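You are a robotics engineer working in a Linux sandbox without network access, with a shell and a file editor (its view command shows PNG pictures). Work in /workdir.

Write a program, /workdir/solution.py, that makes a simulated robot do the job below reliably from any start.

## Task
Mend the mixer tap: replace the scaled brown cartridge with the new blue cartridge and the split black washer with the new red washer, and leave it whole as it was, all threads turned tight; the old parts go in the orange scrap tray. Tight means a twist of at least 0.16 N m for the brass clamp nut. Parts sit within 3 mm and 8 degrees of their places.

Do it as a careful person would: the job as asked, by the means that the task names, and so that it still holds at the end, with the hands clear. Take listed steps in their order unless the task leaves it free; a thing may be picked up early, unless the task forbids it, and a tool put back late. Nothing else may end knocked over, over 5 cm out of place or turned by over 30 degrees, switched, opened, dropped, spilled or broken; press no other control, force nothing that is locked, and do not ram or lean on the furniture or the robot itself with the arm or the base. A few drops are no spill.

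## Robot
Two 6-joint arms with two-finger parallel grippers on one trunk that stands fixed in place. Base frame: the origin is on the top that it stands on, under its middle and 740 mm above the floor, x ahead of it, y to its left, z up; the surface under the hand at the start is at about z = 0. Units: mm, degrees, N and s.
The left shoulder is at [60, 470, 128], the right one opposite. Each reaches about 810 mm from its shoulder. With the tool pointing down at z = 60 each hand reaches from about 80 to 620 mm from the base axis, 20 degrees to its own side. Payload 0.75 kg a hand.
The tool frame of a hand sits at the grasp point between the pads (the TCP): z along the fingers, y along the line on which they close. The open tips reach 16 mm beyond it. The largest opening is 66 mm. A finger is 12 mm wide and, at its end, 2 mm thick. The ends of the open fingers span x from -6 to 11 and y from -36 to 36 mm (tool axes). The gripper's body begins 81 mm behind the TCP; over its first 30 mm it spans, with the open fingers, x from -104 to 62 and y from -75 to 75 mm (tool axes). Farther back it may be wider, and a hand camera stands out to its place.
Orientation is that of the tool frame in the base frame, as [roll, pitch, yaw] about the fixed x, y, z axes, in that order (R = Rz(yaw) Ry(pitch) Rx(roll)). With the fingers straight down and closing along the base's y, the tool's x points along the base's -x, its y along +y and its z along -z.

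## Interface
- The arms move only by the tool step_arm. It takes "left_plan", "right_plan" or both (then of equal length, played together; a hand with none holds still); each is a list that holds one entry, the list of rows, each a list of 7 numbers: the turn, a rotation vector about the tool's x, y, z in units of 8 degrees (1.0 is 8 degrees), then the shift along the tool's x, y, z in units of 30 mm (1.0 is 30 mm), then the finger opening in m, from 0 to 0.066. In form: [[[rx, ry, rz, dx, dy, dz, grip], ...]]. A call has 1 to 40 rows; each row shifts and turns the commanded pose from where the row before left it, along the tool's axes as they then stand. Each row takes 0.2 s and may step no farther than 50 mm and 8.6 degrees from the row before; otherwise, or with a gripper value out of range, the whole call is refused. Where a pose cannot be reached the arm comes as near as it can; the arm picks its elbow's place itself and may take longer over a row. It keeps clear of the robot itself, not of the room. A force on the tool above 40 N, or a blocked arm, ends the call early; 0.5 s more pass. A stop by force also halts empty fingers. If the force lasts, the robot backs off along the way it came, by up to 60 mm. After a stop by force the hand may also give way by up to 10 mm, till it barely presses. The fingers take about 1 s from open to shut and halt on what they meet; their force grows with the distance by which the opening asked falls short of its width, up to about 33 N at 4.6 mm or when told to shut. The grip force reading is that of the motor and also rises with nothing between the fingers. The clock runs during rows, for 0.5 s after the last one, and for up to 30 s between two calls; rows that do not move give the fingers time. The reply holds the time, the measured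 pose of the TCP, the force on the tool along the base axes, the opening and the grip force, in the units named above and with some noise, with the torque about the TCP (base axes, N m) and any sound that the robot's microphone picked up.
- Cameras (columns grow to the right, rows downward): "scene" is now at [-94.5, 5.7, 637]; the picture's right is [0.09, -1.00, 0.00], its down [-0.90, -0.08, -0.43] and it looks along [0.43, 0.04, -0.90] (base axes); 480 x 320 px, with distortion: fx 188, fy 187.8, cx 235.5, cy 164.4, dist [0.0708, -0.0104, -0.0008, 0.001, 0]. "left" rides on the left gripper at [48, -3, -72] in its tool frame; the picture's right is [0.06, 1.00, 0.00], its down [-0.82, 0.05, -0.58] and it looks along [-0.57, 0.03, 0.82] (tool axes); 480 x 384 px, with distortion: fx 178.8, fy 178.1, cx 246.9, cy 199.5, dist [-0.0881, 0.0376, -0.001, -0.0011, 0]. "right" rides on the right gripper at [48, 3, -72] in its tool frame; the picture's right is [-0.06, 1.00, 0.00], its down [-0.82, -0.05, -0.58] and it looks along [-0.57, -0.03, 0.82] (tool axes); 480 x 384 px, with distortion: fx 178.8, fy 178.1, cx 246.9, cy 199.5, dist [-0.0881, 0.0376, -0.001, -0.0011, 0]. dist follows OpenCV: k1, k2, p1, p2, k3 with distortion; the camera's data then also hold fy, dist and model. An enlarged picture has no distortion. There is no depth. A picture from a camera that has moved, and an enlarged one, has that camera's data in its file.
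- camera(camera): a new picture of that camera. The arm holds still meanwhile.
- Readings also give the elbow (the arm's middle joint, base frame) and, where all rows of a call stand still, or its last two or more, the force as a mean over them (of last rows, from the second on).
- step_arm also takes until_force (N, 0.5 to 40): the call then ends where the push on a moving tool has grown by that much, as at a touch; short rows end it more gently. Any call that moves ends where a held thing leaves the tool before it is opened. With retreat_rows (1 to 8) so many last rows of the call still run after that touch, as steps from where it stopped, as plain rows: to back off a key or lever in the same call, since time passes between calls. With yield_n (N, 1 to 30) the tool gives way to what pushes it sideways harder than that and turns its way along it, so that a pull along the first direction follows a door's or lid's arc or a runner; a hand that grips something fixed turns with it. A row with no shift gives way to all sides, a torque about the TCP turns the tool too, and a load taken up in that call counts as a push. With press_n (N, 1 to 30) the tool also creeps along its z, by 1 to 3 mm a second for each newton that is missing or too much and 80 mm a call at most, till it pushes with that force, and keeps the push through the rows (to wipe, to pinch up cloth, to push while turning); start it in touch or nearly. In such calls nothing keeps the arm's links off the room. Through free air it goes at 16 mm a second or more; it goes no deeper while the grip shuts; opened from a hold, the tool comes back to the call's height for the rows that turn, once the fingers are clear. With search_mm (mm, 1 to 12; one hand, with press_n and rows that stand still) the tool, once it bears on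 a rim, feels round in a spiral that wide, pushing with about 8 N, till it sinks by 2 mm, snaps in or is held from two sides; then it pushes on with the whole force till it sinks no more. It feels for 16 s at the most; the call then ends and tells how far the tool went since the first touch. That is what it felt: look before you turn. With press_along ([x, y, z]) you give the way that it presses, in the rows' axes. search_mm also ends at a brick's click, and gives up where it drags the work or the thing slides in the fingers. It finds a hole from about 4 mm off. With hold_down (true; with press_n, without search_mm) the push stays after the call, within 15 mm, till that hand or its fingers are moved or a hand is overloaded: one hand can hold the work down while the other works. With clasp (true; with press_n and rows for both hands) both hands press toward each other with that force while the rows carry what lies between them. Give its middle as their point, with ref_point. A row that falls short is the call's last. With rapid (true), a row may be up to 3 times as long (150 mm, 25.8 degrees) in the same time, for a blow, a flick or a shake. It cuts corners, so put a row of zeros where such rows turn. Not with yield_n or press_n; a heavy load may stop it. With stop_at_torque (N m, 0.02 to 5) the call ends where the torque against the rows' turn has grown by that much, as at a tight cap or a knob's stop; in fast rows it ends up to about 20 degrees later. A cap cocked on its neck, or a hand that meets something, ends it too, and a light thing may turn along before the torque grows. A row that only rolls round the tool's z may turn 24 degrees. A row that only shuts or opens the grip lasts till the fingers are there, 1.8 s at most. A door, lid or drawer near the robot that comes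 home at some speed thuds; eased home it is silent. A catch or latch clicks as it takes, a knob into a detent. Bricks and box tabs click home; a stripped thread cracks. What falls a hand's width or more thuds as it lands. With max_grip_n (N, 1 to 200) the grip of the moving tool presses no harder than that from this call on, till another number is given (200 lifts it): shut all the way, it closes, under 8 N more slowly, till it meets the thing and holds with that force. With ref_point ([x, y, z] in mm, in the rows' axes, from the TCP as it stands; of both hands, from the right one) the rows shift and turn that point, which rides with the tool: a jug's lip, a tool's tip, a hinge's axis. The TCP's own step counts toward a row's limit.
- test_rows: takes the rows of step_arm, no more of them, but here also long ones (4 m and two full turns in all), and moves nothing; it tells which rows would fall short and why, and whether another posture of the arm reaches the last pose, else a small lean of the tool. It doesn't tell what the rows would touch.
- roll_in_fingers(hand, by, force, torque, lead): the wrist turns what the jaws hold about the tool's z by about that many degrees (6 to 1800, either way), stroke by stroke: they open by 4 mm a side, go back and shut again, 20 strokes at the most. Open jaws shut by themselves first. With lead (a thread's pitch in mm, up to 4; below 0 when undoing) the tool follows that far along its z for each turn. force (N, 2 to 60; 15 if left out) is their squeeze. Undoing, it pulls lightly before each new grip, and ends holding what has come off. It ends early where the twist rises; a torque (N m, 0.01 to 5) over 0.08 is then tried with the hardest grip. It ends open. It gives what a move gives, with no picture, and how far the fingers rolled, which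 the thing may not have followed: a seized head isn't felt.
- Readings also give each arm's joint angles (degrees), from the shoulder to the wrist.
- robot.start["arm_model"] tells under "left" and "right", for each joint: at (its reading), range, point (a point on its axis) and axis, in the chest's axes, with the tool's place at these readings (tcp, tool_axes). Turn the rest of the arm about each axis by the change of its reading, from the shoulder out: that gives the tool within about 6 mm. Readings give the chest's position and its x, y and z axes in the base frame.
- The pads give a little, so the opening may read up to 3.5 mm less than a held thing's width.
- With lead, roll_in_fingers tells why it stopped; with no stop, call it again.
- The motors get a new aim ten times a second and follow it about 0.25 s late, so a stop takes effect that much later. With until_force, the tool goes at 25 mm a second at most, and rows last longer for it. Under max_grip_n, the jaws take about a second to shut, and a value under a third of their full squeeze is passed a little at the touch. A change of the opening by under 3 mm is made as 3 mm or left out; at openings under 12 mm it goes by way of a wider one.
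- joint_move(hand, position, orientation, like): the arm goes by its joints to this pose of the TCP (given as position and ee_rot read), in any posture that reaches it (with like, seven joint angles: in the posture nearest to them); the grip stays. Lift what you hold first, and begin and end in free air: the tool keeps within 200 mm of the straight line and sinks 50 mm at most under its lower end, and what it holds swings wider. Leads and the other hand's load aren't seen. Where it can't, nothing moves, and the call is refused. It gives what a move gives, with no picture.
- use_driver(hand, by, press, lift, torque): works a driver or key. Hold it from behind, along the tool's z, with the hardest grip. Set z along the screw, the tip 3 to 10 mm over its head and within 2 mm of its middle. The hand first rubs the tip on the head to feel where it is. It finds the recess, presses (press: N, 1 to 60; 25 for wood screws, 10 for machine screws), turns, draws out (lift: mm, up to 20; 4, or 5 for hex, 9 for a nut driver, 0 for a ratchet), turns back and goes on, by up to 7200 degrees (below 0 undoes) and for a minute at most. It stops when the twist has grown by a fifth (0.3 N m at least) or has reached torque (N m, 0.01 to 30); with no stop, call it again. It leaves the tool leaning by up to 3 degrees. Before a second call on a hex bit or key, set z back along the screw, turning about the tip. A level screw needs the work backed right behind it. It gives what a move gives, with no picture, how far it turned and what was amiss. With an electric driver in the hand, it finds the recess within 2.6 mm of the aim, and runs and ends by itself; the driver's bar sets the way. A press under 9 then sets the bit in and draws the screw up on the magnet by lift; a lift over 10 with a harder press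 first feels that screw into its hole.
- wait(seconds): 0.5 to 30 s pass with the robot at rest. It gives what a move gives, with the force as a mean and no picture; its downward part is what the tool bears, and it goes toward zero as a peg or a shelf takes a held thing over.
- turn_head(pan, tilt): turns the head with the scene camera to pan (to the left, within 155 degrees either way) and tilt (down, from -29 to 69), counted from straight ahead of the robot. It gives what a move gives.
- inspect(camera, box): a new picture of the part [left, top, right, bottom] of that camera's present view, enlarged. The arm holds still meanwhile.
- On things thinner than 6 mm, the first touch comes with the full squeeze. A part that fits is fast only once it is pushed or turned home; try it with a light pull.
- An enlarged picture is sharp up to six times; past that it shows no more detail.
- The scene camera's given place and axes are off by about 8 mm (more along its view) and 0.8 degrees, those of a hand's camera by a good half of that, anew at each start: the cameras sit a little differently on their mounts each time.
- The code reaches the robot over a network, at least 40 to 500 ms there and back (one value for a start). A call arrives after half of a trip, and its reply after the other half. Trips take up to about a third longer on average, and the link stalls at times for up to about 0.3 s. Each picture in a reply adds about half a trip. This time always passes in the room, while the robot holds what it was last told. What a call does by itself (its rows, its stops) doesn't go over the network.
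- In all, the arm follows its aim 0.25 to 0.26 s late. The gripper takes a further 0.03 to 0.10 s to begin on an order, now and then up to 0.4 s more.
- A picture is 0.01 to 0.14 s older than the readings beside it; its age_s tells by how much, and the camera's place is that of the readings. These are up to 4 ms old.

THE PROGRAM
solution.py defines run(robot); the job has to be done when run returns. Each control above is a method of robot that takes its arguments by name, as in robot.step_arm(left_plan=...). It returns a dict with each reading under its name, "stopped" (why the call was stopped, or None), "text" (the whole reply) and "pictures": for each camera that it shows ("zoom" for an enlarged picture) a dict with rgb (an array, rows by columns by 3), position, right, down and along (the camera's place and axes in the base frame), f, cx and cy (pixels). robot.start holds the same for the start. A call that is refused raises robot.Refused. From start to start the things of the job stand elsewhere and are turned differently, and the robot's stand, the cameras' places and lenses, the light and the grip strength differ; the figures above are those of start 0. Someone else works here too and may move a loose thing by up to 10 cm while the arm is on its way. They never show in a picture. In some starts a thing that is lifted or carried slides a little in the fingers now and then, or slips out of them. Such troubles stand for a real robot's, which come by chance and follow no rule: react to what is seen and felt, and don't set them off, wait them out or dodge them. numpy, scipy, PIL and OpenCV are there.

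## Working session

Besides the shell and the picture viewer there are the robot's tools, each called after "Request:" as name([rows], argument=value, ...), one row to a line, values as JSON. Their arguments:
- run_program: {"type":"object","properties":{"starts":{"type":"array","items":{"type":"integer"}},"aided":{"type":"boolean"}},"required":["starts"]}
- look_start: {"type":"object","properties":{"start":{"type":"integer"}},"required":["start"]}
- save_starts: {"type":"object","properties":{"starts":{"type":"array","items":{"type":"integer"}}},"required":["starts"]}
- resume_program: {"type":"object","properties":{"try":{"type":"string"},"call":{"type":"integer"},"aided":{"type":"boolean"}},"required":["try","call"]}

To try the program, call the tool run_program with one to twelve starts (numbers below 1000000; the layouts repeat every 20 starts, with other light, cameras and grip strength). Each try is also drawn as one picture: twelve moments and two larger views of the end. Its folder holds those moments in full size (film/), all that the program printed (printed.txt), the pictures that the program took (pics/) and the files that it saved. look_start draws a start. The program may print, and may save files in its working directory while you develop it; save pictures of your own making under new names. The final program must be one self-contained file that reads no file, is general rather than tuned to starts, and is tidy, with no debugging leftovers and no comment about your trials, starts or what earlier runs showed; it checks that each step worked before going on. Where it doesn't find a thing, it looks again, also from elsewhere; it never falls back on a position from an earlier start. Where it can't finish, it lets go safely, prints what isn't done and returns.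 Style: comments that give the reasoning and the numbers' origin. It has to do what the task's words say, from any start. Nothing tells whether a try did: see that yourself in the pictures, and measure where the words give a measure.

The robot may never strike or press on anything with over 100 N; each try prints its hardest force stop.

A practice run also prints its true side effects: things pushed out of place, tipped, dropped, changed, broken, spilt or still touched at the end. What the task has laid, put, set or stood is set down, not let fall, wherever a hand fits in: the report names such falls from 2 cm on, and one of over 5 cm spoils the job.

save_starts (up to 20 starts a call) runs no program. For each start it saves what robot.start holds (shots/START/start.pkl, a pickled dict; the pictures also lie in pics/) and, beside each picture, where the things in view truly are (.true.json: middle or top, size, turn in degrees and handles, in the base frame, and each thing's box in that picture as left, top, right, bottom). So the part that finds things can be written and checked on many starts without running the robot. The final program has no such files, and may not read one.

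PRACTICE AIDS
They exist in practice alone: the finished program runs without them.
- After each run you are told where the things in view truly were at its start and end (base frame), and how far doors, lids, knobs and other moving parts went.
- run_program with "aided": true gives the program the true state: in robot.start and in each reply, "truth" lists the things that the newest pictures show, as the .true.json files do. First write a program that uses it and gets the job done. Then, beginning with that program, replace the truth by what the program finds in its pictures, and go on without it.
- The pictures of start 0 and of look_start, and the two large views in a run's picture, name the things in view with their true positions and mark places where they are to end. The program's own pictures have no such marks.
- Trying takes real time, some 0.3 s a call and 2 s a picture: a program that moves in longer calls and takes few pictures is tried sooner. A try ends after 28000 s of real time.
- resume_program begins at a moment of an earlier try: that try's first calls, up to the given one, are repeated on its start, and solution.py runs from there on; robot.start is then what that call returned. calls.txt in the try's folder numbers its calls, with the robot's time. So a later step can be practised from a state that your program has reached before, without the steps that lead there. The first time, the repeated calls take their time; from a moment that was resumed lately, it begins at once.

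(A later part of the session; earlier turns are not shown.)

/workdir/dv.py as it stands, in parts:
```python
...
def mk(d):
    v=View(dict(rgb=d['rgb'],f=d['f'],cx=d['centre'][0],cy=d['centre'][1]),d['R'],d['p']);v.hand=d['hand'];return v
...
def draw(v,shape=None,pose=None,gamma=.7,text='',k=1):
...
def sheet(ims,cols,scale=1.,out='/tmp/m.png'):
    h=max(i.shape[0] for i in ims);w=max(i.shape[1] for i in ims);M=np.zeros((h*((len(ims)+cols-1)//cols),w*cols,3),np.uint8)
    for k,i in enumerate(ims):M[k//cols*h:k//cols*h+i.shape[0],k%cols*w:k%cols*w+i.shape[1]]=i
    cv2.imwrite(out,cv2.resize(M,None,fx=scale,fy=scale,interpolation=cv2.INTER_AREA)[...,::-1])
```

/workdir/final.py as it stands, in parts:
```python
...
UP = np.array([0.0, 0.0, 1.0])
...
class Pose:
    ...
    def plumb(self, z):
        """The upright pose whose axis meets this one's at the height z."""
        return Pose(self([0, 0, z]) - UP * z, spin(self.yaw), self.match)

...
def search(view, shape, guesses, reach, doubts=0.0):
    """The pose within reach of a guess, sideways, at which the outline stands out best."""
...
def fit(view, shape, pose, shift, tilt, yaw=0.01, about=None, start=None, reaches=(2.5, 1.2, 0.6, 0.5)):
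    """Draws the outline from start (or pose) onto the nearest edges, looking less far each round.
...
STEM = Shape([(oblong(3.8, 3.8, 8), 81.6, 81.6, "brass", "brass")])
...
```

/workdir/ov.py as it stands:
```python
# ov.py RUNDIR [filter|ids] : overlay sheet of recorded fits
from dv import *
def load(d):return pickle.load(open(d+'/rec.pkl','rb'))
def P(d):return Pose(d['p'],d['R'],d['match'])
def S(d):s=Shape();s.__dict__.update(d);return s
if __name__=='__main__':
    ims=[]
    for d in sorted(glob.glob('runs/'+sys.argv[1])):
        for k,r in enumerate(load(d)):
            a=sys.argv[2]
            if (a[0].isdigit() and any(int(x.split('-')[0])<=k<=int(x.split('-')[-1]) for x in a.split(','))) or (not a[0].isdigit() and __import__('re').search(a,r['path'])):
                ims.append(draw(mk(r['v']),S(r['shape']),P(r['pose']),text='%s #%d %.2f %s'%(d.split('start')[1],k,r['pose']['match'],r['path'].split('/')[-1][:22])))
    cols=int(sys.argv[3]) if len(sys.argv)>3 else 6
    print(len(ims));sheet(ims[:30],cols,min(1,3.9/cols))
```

```bash
cd /workdir && python3 - <<'E'
from ov import *
np.set_printoptions(precision=1)
ims=[]
for d in sorted(glob.glob('runs/036_*')):
    R=load(d)
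    k0=[k for k,r in enumerate(R) if r['path'].startswith('fit_cartridge') and 'see_on_tap' in r['path']]
    neck=P(R[k0[0]]['pose']).plumb(97);c=P(R[k0[-1]]['pose']);seat=c.plumb(66)
    ws=[r for r in R if 'slide_on:new washer' in r['path'] and r['pose']['p'][2]<seat.p[2]+50+23]
    o=[]
    for r in ws[:3]:
        v=mk(r['v']);g=search(v,STEM,[seat],4);s=fit(v,STEM,g,(3,3,.01),.01,3,reaches=(.8,.5,.5))
        o.append('%s m%.2f w%s'%((s.p-seat.p)[:2],s.match,(P(r['pose']).p-s.p)[:2]))
    if d.endswith(('13','t0','24')):
        r=R[k0[-1]];ims.append(draw(mk(r['v']),S(r['shape']),c));r=ws[0];v=mk(r['v']);ims.append(draw(v,[S(r['shape']),STEM],[P(r['pose']),seat]))
    print(d[14:],'seat-neck',seat.p-neck.p-UP*66,'top-seat',(c([0,0,82])-seat.p)[:2],'m%.2f'%c.match,'|',*o,sep='  ')
sheet(ims,4,.9)
E
```

```text
0  seat-neck  [-0.2  0.1 -1.5]  top-seat  [-0.0  0.1]  m0.89  |  [0.0 0.0] m0.00 w[-118.8 -178.0]  [-0.1  0.1] m1.00 w[-0.2  0.2]  [0.0 0.2] m1.00 w[-0.2 -0.1]
10  seat-neck  [-0.3  0.8 -1.1]  top-seat  [-0.0  0.1]  m0.78  |  [0.0 0.0] m0.00 w[  44.3 -167.1]  [ 0.5 -0.1] m0.75 w[ 1.6 -1.2]  [-0.3 -0.0] m0.75 w[ 3.7 -1.3]
11  seat-neck  [ 1.4  0.2 -1.3]  top-seat  [ 0.2 -0.0]  m0.84  |  [0.0 0.0] m0.00 w[ -29.6 -167.3]  [0.1 0.3] m1.00 w[0.7 0.3]  [0.2 0.2] m1.00 w[0.9 0.6]
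12  seat-neck  [ 0.2  0.1 -1.3]  top-seat  [0.2 0.1]  m0.88  |  [0.0 0.0] m0.00 w[-146.9  -29.5]  [0.4 0.2] m0.91 w[-0.1 -2.0]  [0.4 0.2] m0.94 w[ 0.1 -2.4]
13  seat-neck  [-0.3  1.0 -1.1]  top-seat  [0.0 0.2]  m0.79  |  [0.0 0.0] m0.00 w[ -97.9 -182.0]  [0.4 0.3] m0.88 w[-0.7  0.2]  [0.8 0.4] m0.91 w[-1.1  0.1]
18  seat-neck  [ 0.0 -0.4 -1.3]  top-seat  [0.1 0.1]  m0.84  |  [0.0 0.0] m0.00 w[-162.7  -87.6]  [0.5 1.3] m0.94 w[-2.0 -0.9]  [0.9 0.8] m0.84 w[-1.9 -0.1]
19  seat-neck  [-0.5 -0.5 -1.1]  top-seat  [-0.1 -0.1]  m0.79  |  [0.0 0.0] m0.00 w[-146.4 -129.6]  [-0.8  0.1] m1.00 w[1.3 0.8]  [-0.6  0.1] m0.97 w[0.9 1.1]
2  seat-neck  [1.7 0.5 1.3]  top-seat  [0.2 0.1]  m0.76  |  [0.0 0.0] m0.00 w[ -55.7 -162.8]  [ 0.6 -0.0] m1.00 w[-2.1 -0.1]  [0.4 0.2] m0.97 w[-2.4 -1.2]
24  seat-neck  [ 0.2 -0.4 -1.3]  top-seat  [0.1 0.1]  m0.82  |  [0.0 0.0] m0.00 w[-124.0  -98.4]  [-0.3  0.3] m1.00 w[ 1.0 -0.0]  [-0.1  0.4] m1.00 w[1.5 0.2]
28  seat-neck  [-1.0 -0.3 -1.2]  top-seat  [-0.0  0.1]  m0.76  |  [0.0 0.0] m0.00 w[ -49.5 -137.0]  [-1.0  0.3] m1.00 w[0.2 0.6]  [-1.0  0.3] m0.97 w[1.1 0.2]
3  seat-neck  [ 0.4  0.2 -0.9]  top-seat  [0.1 0.1]  m0.85  |  [0.0 0.0] m0.00 w[-148.3 -100.6]  [-0.7 -0.2] m1.00 w[-0.1 -0.1]  [-0.1  0.0] m0.94 w[-0.9 -0.1]
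7  seat-neck  [ 0.1 -0.2 -1.3]  top-seat  [0.0 0.1]  m0.81  |  [0.0 0.0] m0.00 w[-104.5 -206.2]  [-0.1  0.4] m1.00 w[ 0.5 -0.2]  [-0.2  0.2] m1.00 w[ 1.5 -0.4]
```

View /tmp/m.png

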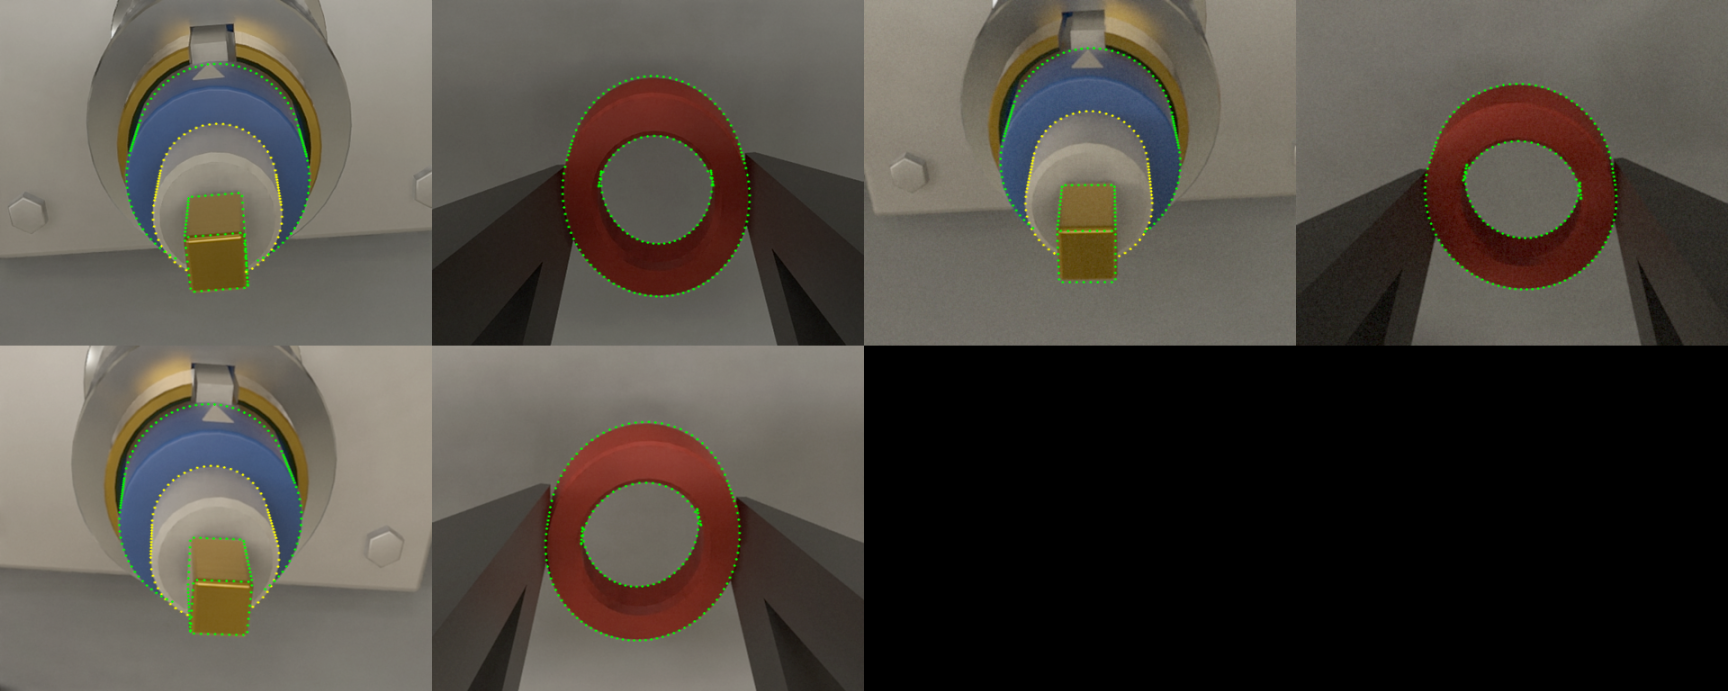

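```bash
cd /workdir && python3 - <<'E'
from ov import *
np.set_printoptions(precision=1)
ims=[]
R=load('runs/036_start13')
k0=[k for k,r in enumerate(R) if r['path'].startswith('fit_cartridge') and 'see_on_tap' in r['path']]
seat=P(R[k0[-1]]['pose']).plumb(66)
for k,r in enumerate(R):
    if 'slide_on:new washer' in r['path'] and 110<r['pose']['p'][2]<135:
        v=mk(r['v']);g=search(v,STEM,[seat],4);s=fit(v,STEM,g,(3,3,.01),.01,3,reaches=(.8,.5,.5))
        w=P(r['pose']);print(k,r['n'],'stem-seat',(s.p-seat.p)[:2],'m%.2f'%s.match,'w-stem',(w.p-s.p),'t%.1f'%w.tilt,r['truth']['new red washer']['centre'],r['truth']['new blue cartridge']['centre'],'op',v.hand[2])
        ims.append(draw(v,[S(r['shape']),STEM],[w,s],text=str(k)))
sheet(ims[:8],4,.9)
E
```

```text
58 374 stem-seat [ 1.2 -1.0] m0.88 w-stem [ 1.7  3.0 65.4] t1.2 [281.0, -47.0, 136.0] [279.0, -50.0, 107.0] op 30.8
60 387 stem-seat [ 1.0 -1.1] m0.91 w-stem [-0.1  3.1 65.3] t1.1 [279.0, -47.0, 136.0] [279.0, -50.0, 107.0] op 30.3
62 393 stem-seat [ 0.8 -1.2] m0.91 w-stem [ 0.7  3.4 65.1] t0.9 [280.0, -46.0, 136.0] [279.0, -50.0, 107.0] op 30.3
64 403 stem-seat [ 0.6 -1.3] m0.97 w-stem [-0.7  4.1 65.1] t1.4 [278.0, -46.0, 136.0] [279.0, -50.0, 107.0] op 30.3
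66 415 stem-seat [ 0.9 -1.2] m0.91 w-stem [ 1.9  2.5 65.1] t0.4 [281.0, -47.0, 136.0] [279.0, -50.0, 107.0] op 30.3
68 425 stem-seat [ 1.0 -1.1] m0.91 w-stem [ 1.6  1.6 64.0] t1.3 [281.0, -48.0, 135.0] [279.0, -50.0, 107.0] op 30.3
70 435 stem-seat [ 1.0 -1.2] m0.91 w-stem [ 0.5  3.2 65.3] t1.1 [280.0, -47.0, 136.0] [279.0, -50.0, 107.0] op 30.3
86 531 stem-seat [ 0.5 -1.0] m0.84 w-stem [ 0.3  2.0 65.4] t0.3 [279.0, -48.0, 136.0] [278.0, -50.0, 107.0] op 30.2
88 543 stem-seat [ 1.2 -1.4] m0.81 w-stem [ 0.8  3.2 66.2] t0.9 [280.0, -47.0, 136.0] [278.0, -50.0, 107.0] op 30.2
90 556 stem-seat [ 1.2 -0.8] m0.84 w-stem [-1.4  3.2 66.2] t0.8 [278.0, -47.0, 136.0] [279.0, -50.0, 107.0] op 30.2
92 563 stem-seat [ 1.3 -0.9] m0.84 w-stem [-1.3  2.0 65.5] t0.6 [278.0, -48.0, 136.0] [279.0, -50.0, 107.0] op 30.2
94 579 stem-seat [ 2.3 -0.4] m0.91 w-stem [-0.2  1.2 64.6] t1.3 [280.0, -48.0, 135.0] [279.0, -50.0, 107.0] op 30.2
96 595 stem-seat [ 1.9 -0.2] m0.91 w-stem [-0.1  0.7 64.0] t1.2 [280.0, -48.0, 135.0] [279.0, -50.0, 107.0] op 30.2
98 608 stem-seat [ 1.5 -0.8] m0.91 w-stem [-1.4  2.9 65.7] t0.4 [278.0, -47.0, 136.0] [279.0, -50.0, 107.0] op 30.2
112 683 stem-seat [ 1.3 -1.8] m0.94 w-stem [ 0.1  3.1 65.2] t0.6 [280.0, -47.0, 136.0] [279.0, -50.0, 107.0] op 30.8
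114 699 stem-seat [ 1.0 -0.8] m0.97 w-stem [-0.2  1.7 64.6] t0.3 [279.0, -48.0, 135.0] [279.0, -50.0, 107.0] op 30.8
116 709 stem-seat [ 0.9 -0.8] m0.88 w-stem [ 0.1  1.3 63.9] t0.8 [279.0, -48.0, 135.0] [279.0, -50.0, 107.0] op 30.8
118 723 stem-seat [ 1.0 -0.8] m0.97 w-stem [-1.4  2.5 65.4] t0.8 [278.0, -47.0, 136.0] [279.0, -50.0, 107.0] op 30.8
120 739 stem-seat [ 1.3 -0.8] m0.97 w-stem [ 0.3  1.0 63.6] t0.6 [280.0, -48.0, 135.0] [279.0, -50.0, 107.0] op 30.8
122 746 stem-seat [ 1.2 -1.0] m0.88 w-stem [ 0.3  0.4 56.8] t0.6 [279.0, -49.0, 128.0] [279.0, -50.0, 107.0] op 30.8
123 747 stem-seat [ 1.3 -1.0] m0.78 w-stem [ 0.0  0.4 56.6] t0.4 [279.0, -49.0, 128.0] [279.0, -50.0, 107.0] op 30.8
```

View /tmp/m.png

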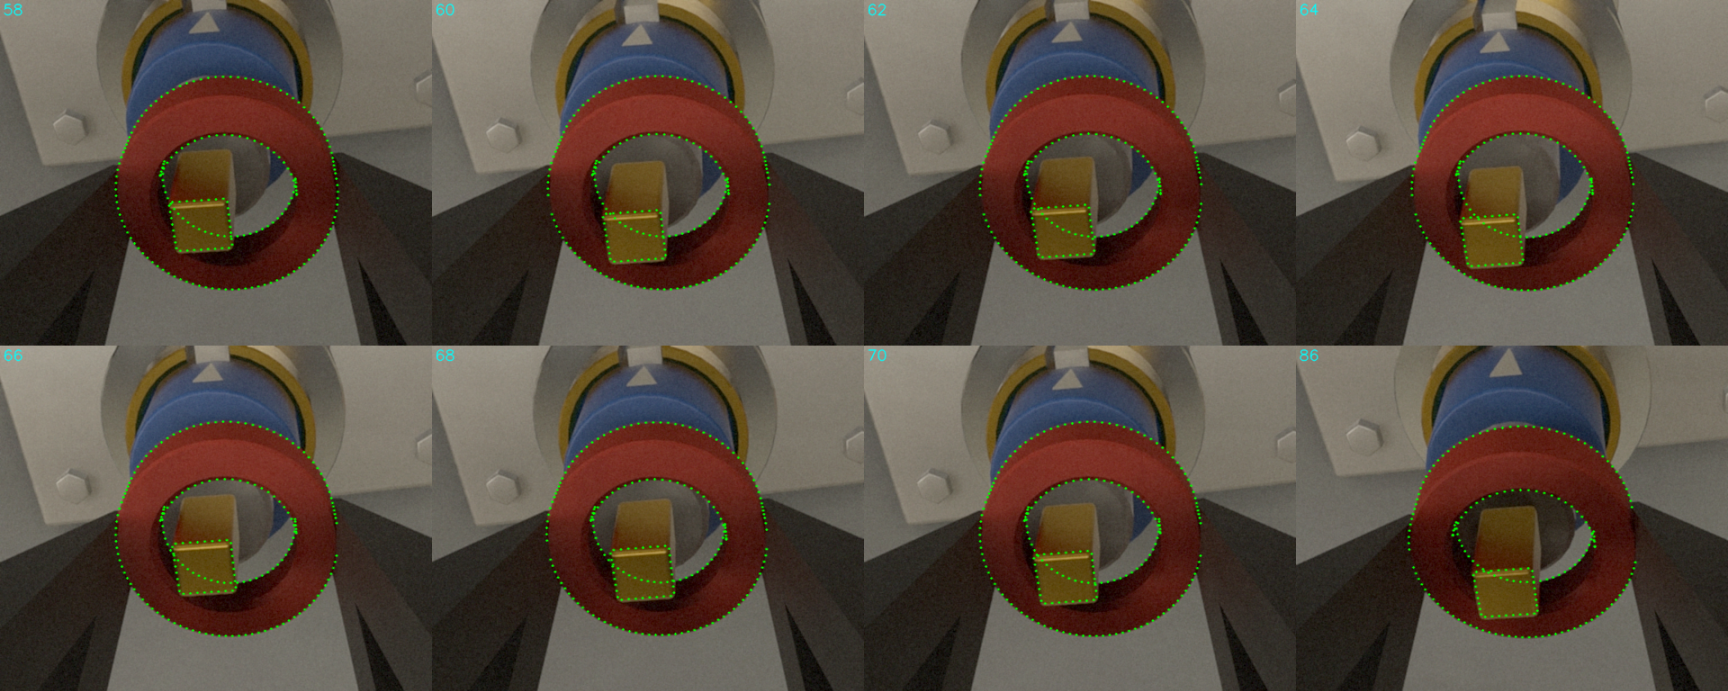

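```bash
cd /workdir; wc -l s*.py dev.py; cat s1_arm.py
```

```text
   258 s1_arm.py
   305 s2_view.py
   121 s3_parts.py
    77 s4_room.py
   443 s5_bench.py
   362 s6_job.py
  1654 solution.py
    88 dev.py
  3308 total
import cv2
import numpy as np
from scipy.ndimage import map_coordinates
from scipy.optimize import least_squares
from scipy.spatial import cKDTree
from scipy.spatial.transform import Rotation

# Lengths are in mm, angles in degrees, forces in N and torques in N m throughout.
UP = np.array([0.0, 0.0, 1.0])
FINGERS_DOWN = np.diag([-1.0, 1.0, -1.0])
TIP = 16.0                                    # the fingertips reach this far beyond the TCP
PAD_X = 3.2                                   # the middle of the fingertips along the tool's x
WIDE = 66.0                                   # largest opening
CRUISE = 205.0                                # at this height of the TCP a held part clears the tap
FIRM = 200                                    # this limit on the grip force lifts it


class Trouble(Exception):
    """A step did not work."""


class Unclear(Trouble):
    """The picture does not show how a part lies in the fingers."""


def turn(vector):
    return Rotation.from_rotvec(vector, degrees=True).as_matrix()


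def angles(matrix):
    return Rotation.from_matrix(matrix).as_rotvec(degrees=True)


def spin(yaw):
    return turn(UP * yaw)


def upright(yaw):
    """Tool axes with the fingers straight down, turned by yaw about the vertical."""
    return spin(yaw) @ FINGERS_DOWN


def heading(matrix):
    return np.degrees(np.arctan2(matrix[1, 0] - matrix[0, 1], matrix[0, 0] + matrix[1, 1]))


def wrap(angle):
    return (angle + 180.0) % 360.0 - 180.0


def at_height(point, z):
    return np.array([point[0], point[1], z], float)


# ---------------------------------------------------------------------------------------------
# The arms
# ---------------------------------------------------------------------------------------------

class Arm:
    """One arm, steered in joint space so that its friction and softness can be allowed for.

    Places are kept as the motors read them, which is repeatable to about 0.5 mm. The axes of the
    hand are corrected by `skew` (offsets of the three wrist joints) and the camera's seat on the
    hand by `eye_R` and `eye_p`; all are measured with the hand camera before the work begins.
    """

    JOINTS = [0, 1, 3, 4, 5, 6]               # the readings list a seventh joint that never moves
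    PLAY = np.array([0.2, 0.78, 0.28, 0.17, 0.22, 0.25])   # by which friction makes a joint trail
    STIFFNESS = np.array([43.0, 265.0, 227.0, 10.0, 37.0, 10.0])   # of the joints, N m per radian
    NEAR_ENOUGH = np.array([0.03, 0.03, 0.04, 0.1, 0.1, 0.15])     # about 0.3 mm at the fingertips
    HAND = 200.0                              # from the wrist to the TCP
    STRETCH = 597.0                           # shoulder to wrist; the arm is straight at 606
    # The joints' ranges less a margin; the wrist also stays bent, as it locks up when straight.
    LEAST, MOST = np.array([[-168, -98, 8, -100, 15, -168], [168, 65, 172, 100, 120, 168]])

    def __init__(self, robot, side):
        self.robot, self.side = robot, side
        start = robot.start
        model, chest = start["arm_model"][side], np.array(start["chest position"])
        self.model_q = np.array(model["at"])[self.JOINTS]
        self.points = np.array(model["point"])[self.JOINTS] + chest
        self.axes = np.array(model["axis"])[self.JOINTS]
        self.axes /= np.linalg.norm(self.axes, axis=1)[:, None]
        self.model_p = np.array(model["tcp"]) + chest
        self.model_R = Rotation.from_matrix(np.array(model["tool_axes"]).T).as_matrix()
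        self.shoulder = self.points[1]
        self.way = self.axes[0][2]            # the left arm counts its turns the other way round
        self.skew = np.zeros(6)
        self.snapped = False                  # set when a push fit is heard to snap home
        self.read(start)
        self.aim = self.q.copy()              # the joint command, as far as it can be known
        self.grip, self.squeeze = WIDE, FIRM
        self.holding = None
        self.lens = start["pictures"][side]
        self.lens_R = self.read_R.T @ camera_axes(self.lens)
        self.lens_p = np.array([47.4, -2.7 * np.sign(self.shoulder[1]), -71.3])
        # Pictures and readings place the hand up to 1 mm apart, always the same way.
        self.lens_shift = np.array(self.lens["position"]) - self.read_R @ self.lens_p - self.p
        self.eye_R, self.eye_p = self.lens_R, self.lens_p

    def chain(self, q):
        """TCP, tool axes and Jacobian (per degree) at the joint readings q."""
        R, shift, axes, points = np.eye(3), np.zeros(3), [], []
        for step, axis, point in zip(turn(self.axes * (q - self.model_q)[:, None]),
                                     self.axes, self.points):
            axes.append(R @ axis)
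            points.append(R @ point + shift)
            shift = shift + R @ (point - step @ point)
            R = R @ step
        p, axes = R @ self.model_p + shift, np.array(axes)
        return p, R @ self.model_R, np.r_[np.radians(np.cross(axes, p - np.array(points))).T, axes.T]

    def joints_for(self, p, R, q, skew):
        for _ in range(40):
            here, _, jacobian = self.chain(q)
            error = np.r_[p - here, angles(R @ self.chain(q + skew)[1].T)]
            if np.abs(error).max() < 0.005:
                break
            step = np.linalg.solve(jacobian, error)
            q = q + step * min(1.0, 15.0 / np.abs(step).max())
        return np.r_[q[:5], wrap(q[5])]

    def note_pose(self, p, read_R, rough_q):
        self.p, self.read_R = p, read_R
        self.q = self.joints_for(p, read_R, rough_q, 0.0)
        self.R = self.chain(self.q + self.skew)[1]
        self.pose = Pose(p, self.R)
        self.yaw = heading(self.R @ FINGERS_DOWN)

    def read(self, reply):
        side = self.side
        self.note_pose(np.array(reply[side + "_position"], float),
                       Rotation.from_euler("xyz", reply[side + "_ee_rot"], degrees=True).as_matrix(),
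                       np.array(reply[side + "_joint angles"], float)[self.JOINTS])
        self.force = np.array(reply[side + "_force"], float)
        self.twist = reply[side + "_moment"][2]
        self.opening = reply[side + "_opening"]
        self.stopped = reply["stopped"]
        self.snapped |= any("snap" in line for line in reply["text"].splitlines() if "heard" in line)

    def overreach(self, p, R=FINGERS_DOWN):
        """By how much the wrist would have to lie too far from the shoulder (below 0: in reach)."""
        axis = (self.read_R @ self.R.T @ R)[:, 2]
        return np.linalg.norm(p - self.HAND * axis - self.shoulder) - self.STRETCH

    def in_reach(self, p, R):
        """R, leant away from the shoulder by as little as it takes to reach p."""
        across = np.cross(p - self.shoulder, UP)
        step = turn(0.25 * across / np.linalg.norm(across))
        for _ in range(160):
            if self.overreach(p, R) <= 0:
                return R
            R = step @ R
        raise Trouble("a place is out of the %s arm's reach" % self.side)

    def reaches(self, p, R):
        """Whether the joints get the hand there, and to the cruising height above it."""
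        if self.overreach(p, R) > 0:
            return False
        bearing = np.degrees(np.arctan2(p[1] - self.shoulder[1], p[0] - self.shoulder[0]))
        q = np.array([bearing * self.way, 20, 80, 0, 70, (bearing - heading(R @ FINGERS_DOWN)) * self.way])
        for place in (p, at_height(p, CRUISE)):
            q = self.joints_for(place, self.in_reach(place, R), q, self.skew)
            if (q < self.LEAST).any() or (q > self.MOST).any():
                return False
        return True

    def send(self, rows, **options):
        """Plays rows; a stop leaves the command where the arm has got to."""
        while rows:
            self.read(self.robot.step_arm(**{self.side + "_plan": [rows[:40]]}, **options))
            rows = rows[40:]
            if self.stopped:
                self.aim = self.q.copy()
                break
        if self.holding and self.opening < self.holding.least_width:
            part, self.holding = self.holding, None
            part.pose, part.sure, part.on_tap = Pose(at_height(self.p, 0)), False, False
            raise Trouble("the %s slipped out of the fingers" % part.name)

    def rows_to(self, q, pace):
        """Rows along the straight line from the present command to the joint command q."""
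        (p, R, _), (end, end_R, _) = self.chain(self.aim), self.chain(q)
        # The hand turns the way that the last joint's range allows, which may be the long way.
        rough = (q[0] - self.aim[0] - q[5] + self.aim[5]) * self.way
        swing = rough + wrap(heading(end_R @ R.T) - rough)
        lean, first = angles(spin(-swing) @ end_R @ R.T), R
        count = int(max(np.linalg.norm(end - p) / pace, (abs(swing) + np.linalg.norm(lean)) / 8)) + 1
        rows = []
        for k in range(1, count + 1):
            next_R = spin(swing * k / count) @ turn(lean * k / count) @ first
            rows.append([*(angles(R.T @ next_R) / 8), *(R.T @ (end - p) / count / 30),
                         self.grip / 1000])
            R = next_R
        return [[float(value) for value in row] for row in rows]

    def still(self, count):
        return [[0.0] * 6 + [self.grip / 1000]] * count

    def move(self, p, yaw=None, pace=30.0, push=None, dare=0.85):
        """One straight move, pace mm a row. yaw is a heading or a full set of tool axes.

        Each joint that has to turn is commanded further by its play. With push (the hand touches
        something) it is also commanded further by what that downward force bends it, so that the
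        hand presses straight and does not tip.
        """
        p = np.array(p, float)
        yaw = self.R if yaw is None else yaw
        R = self.in_reach(p, upright(yaw) if np.ndim(yaw) == 0 else yaw)
        before = self.q
        seed = np.r_[before[:5], before[5] + wrap(self.yaw - heading(R @ FINGERS_DOWN)) * self.way]
        goal = self.joints_for(p, R, seed, self.skew)
        jacobian = self.chain(goal)[2]
        lag = np.clip(self.aim - before, -self.PLAY, self.PLAY)
        rate = np.linalg.solve(jacobian, np.r_[p - self.p, angles(R @ self.R.T)])
        rate[5] = goal[5] - before[5]
        way = np.sign(rate)
        needed = np.maximum(np.abs(goal - before), np.abs(rate)) > self.NEAR_ENOUGH
        aim = np.where(needed, goal + way * np.maximum(way * lag, dare * self.PLAY), before + lag)
        if push:
            aim = aim - np.degrees(np.degrees(jacobian[2]) / 1000 * push / self.STIFFNESS)
        rows = self.rows_to(aim, pace) + self.still(0 if push is None else 1)
        self.aim = aim
        self.send(rows)
        if push is None:
            if self.stopped:
                raise Trouble("the %s arm was stopped on its way" % self.side)
            # In free air whatever exceeds the play is sag, so the believed command drops it.
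            gone = self.q - before
            sliding = (np.abs(gone) > 0.4 * self.PLAY) & (gone * way > 0)
            self.aim = self.q + np.where(sliding, way * self.PLAY,
                                         np.clip(aim - self.q, -self.PLAY, self.PLAY))

    def settle(self, p, yaw=None, within=0.6, pace=30.0):
        """Moves until the hand is that near p sideways; the height may be off 2.5 times as much."""
        yaw = self.R if yaw is None else yaw
        R = self.in_reach(p, upright(yaw) if np.ndim(yaw) == 0 else yaw)
        for attempt in range(10):
            off = np.abs((self.p - p) * [1, 1, 0.4]).max()
            if off < within and np.abs(angles(R @ self.R.T)).max() < 0.3 + within / 3:
                return
            self.move(p, R, pace, dare=0.85 if attempt == 0 else 0.55)

    def fingers(self, opening, force=None):
        """Opens or shuts. The command first comes back to where the hand is, or it would creep on."""
        rows = self.rows_to(self.q, 10.0)
        self.aim, self.grip, self.squeeze = self.q.copy(), opening, force or self.squeeze
        self.send(rows + self.still(2), max_grip_n=self.squeeze)

    def look(self, points=None):
        """An enlarged picture of these points, or the camera's whole view."""
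        box = frame(self.lens, self.R @ self.eye_R, self.p + self.R @ self.eye_p, points)
        picture = self.robot.inspect(camera=self.side, box=box)["pictures"]["zoom"]
        read_R = camera_axes(picture) @ self.lens_R.T   # the picture tells where the hand is by now
        self.note_pose(np.array(picture["position"]) - read_R @ self.lens_p - self.lens_shift, read_R, self.q)
        return View(picture, self.R @ self.eye_R, self.p + self.R @ self.eye_p, self)
```

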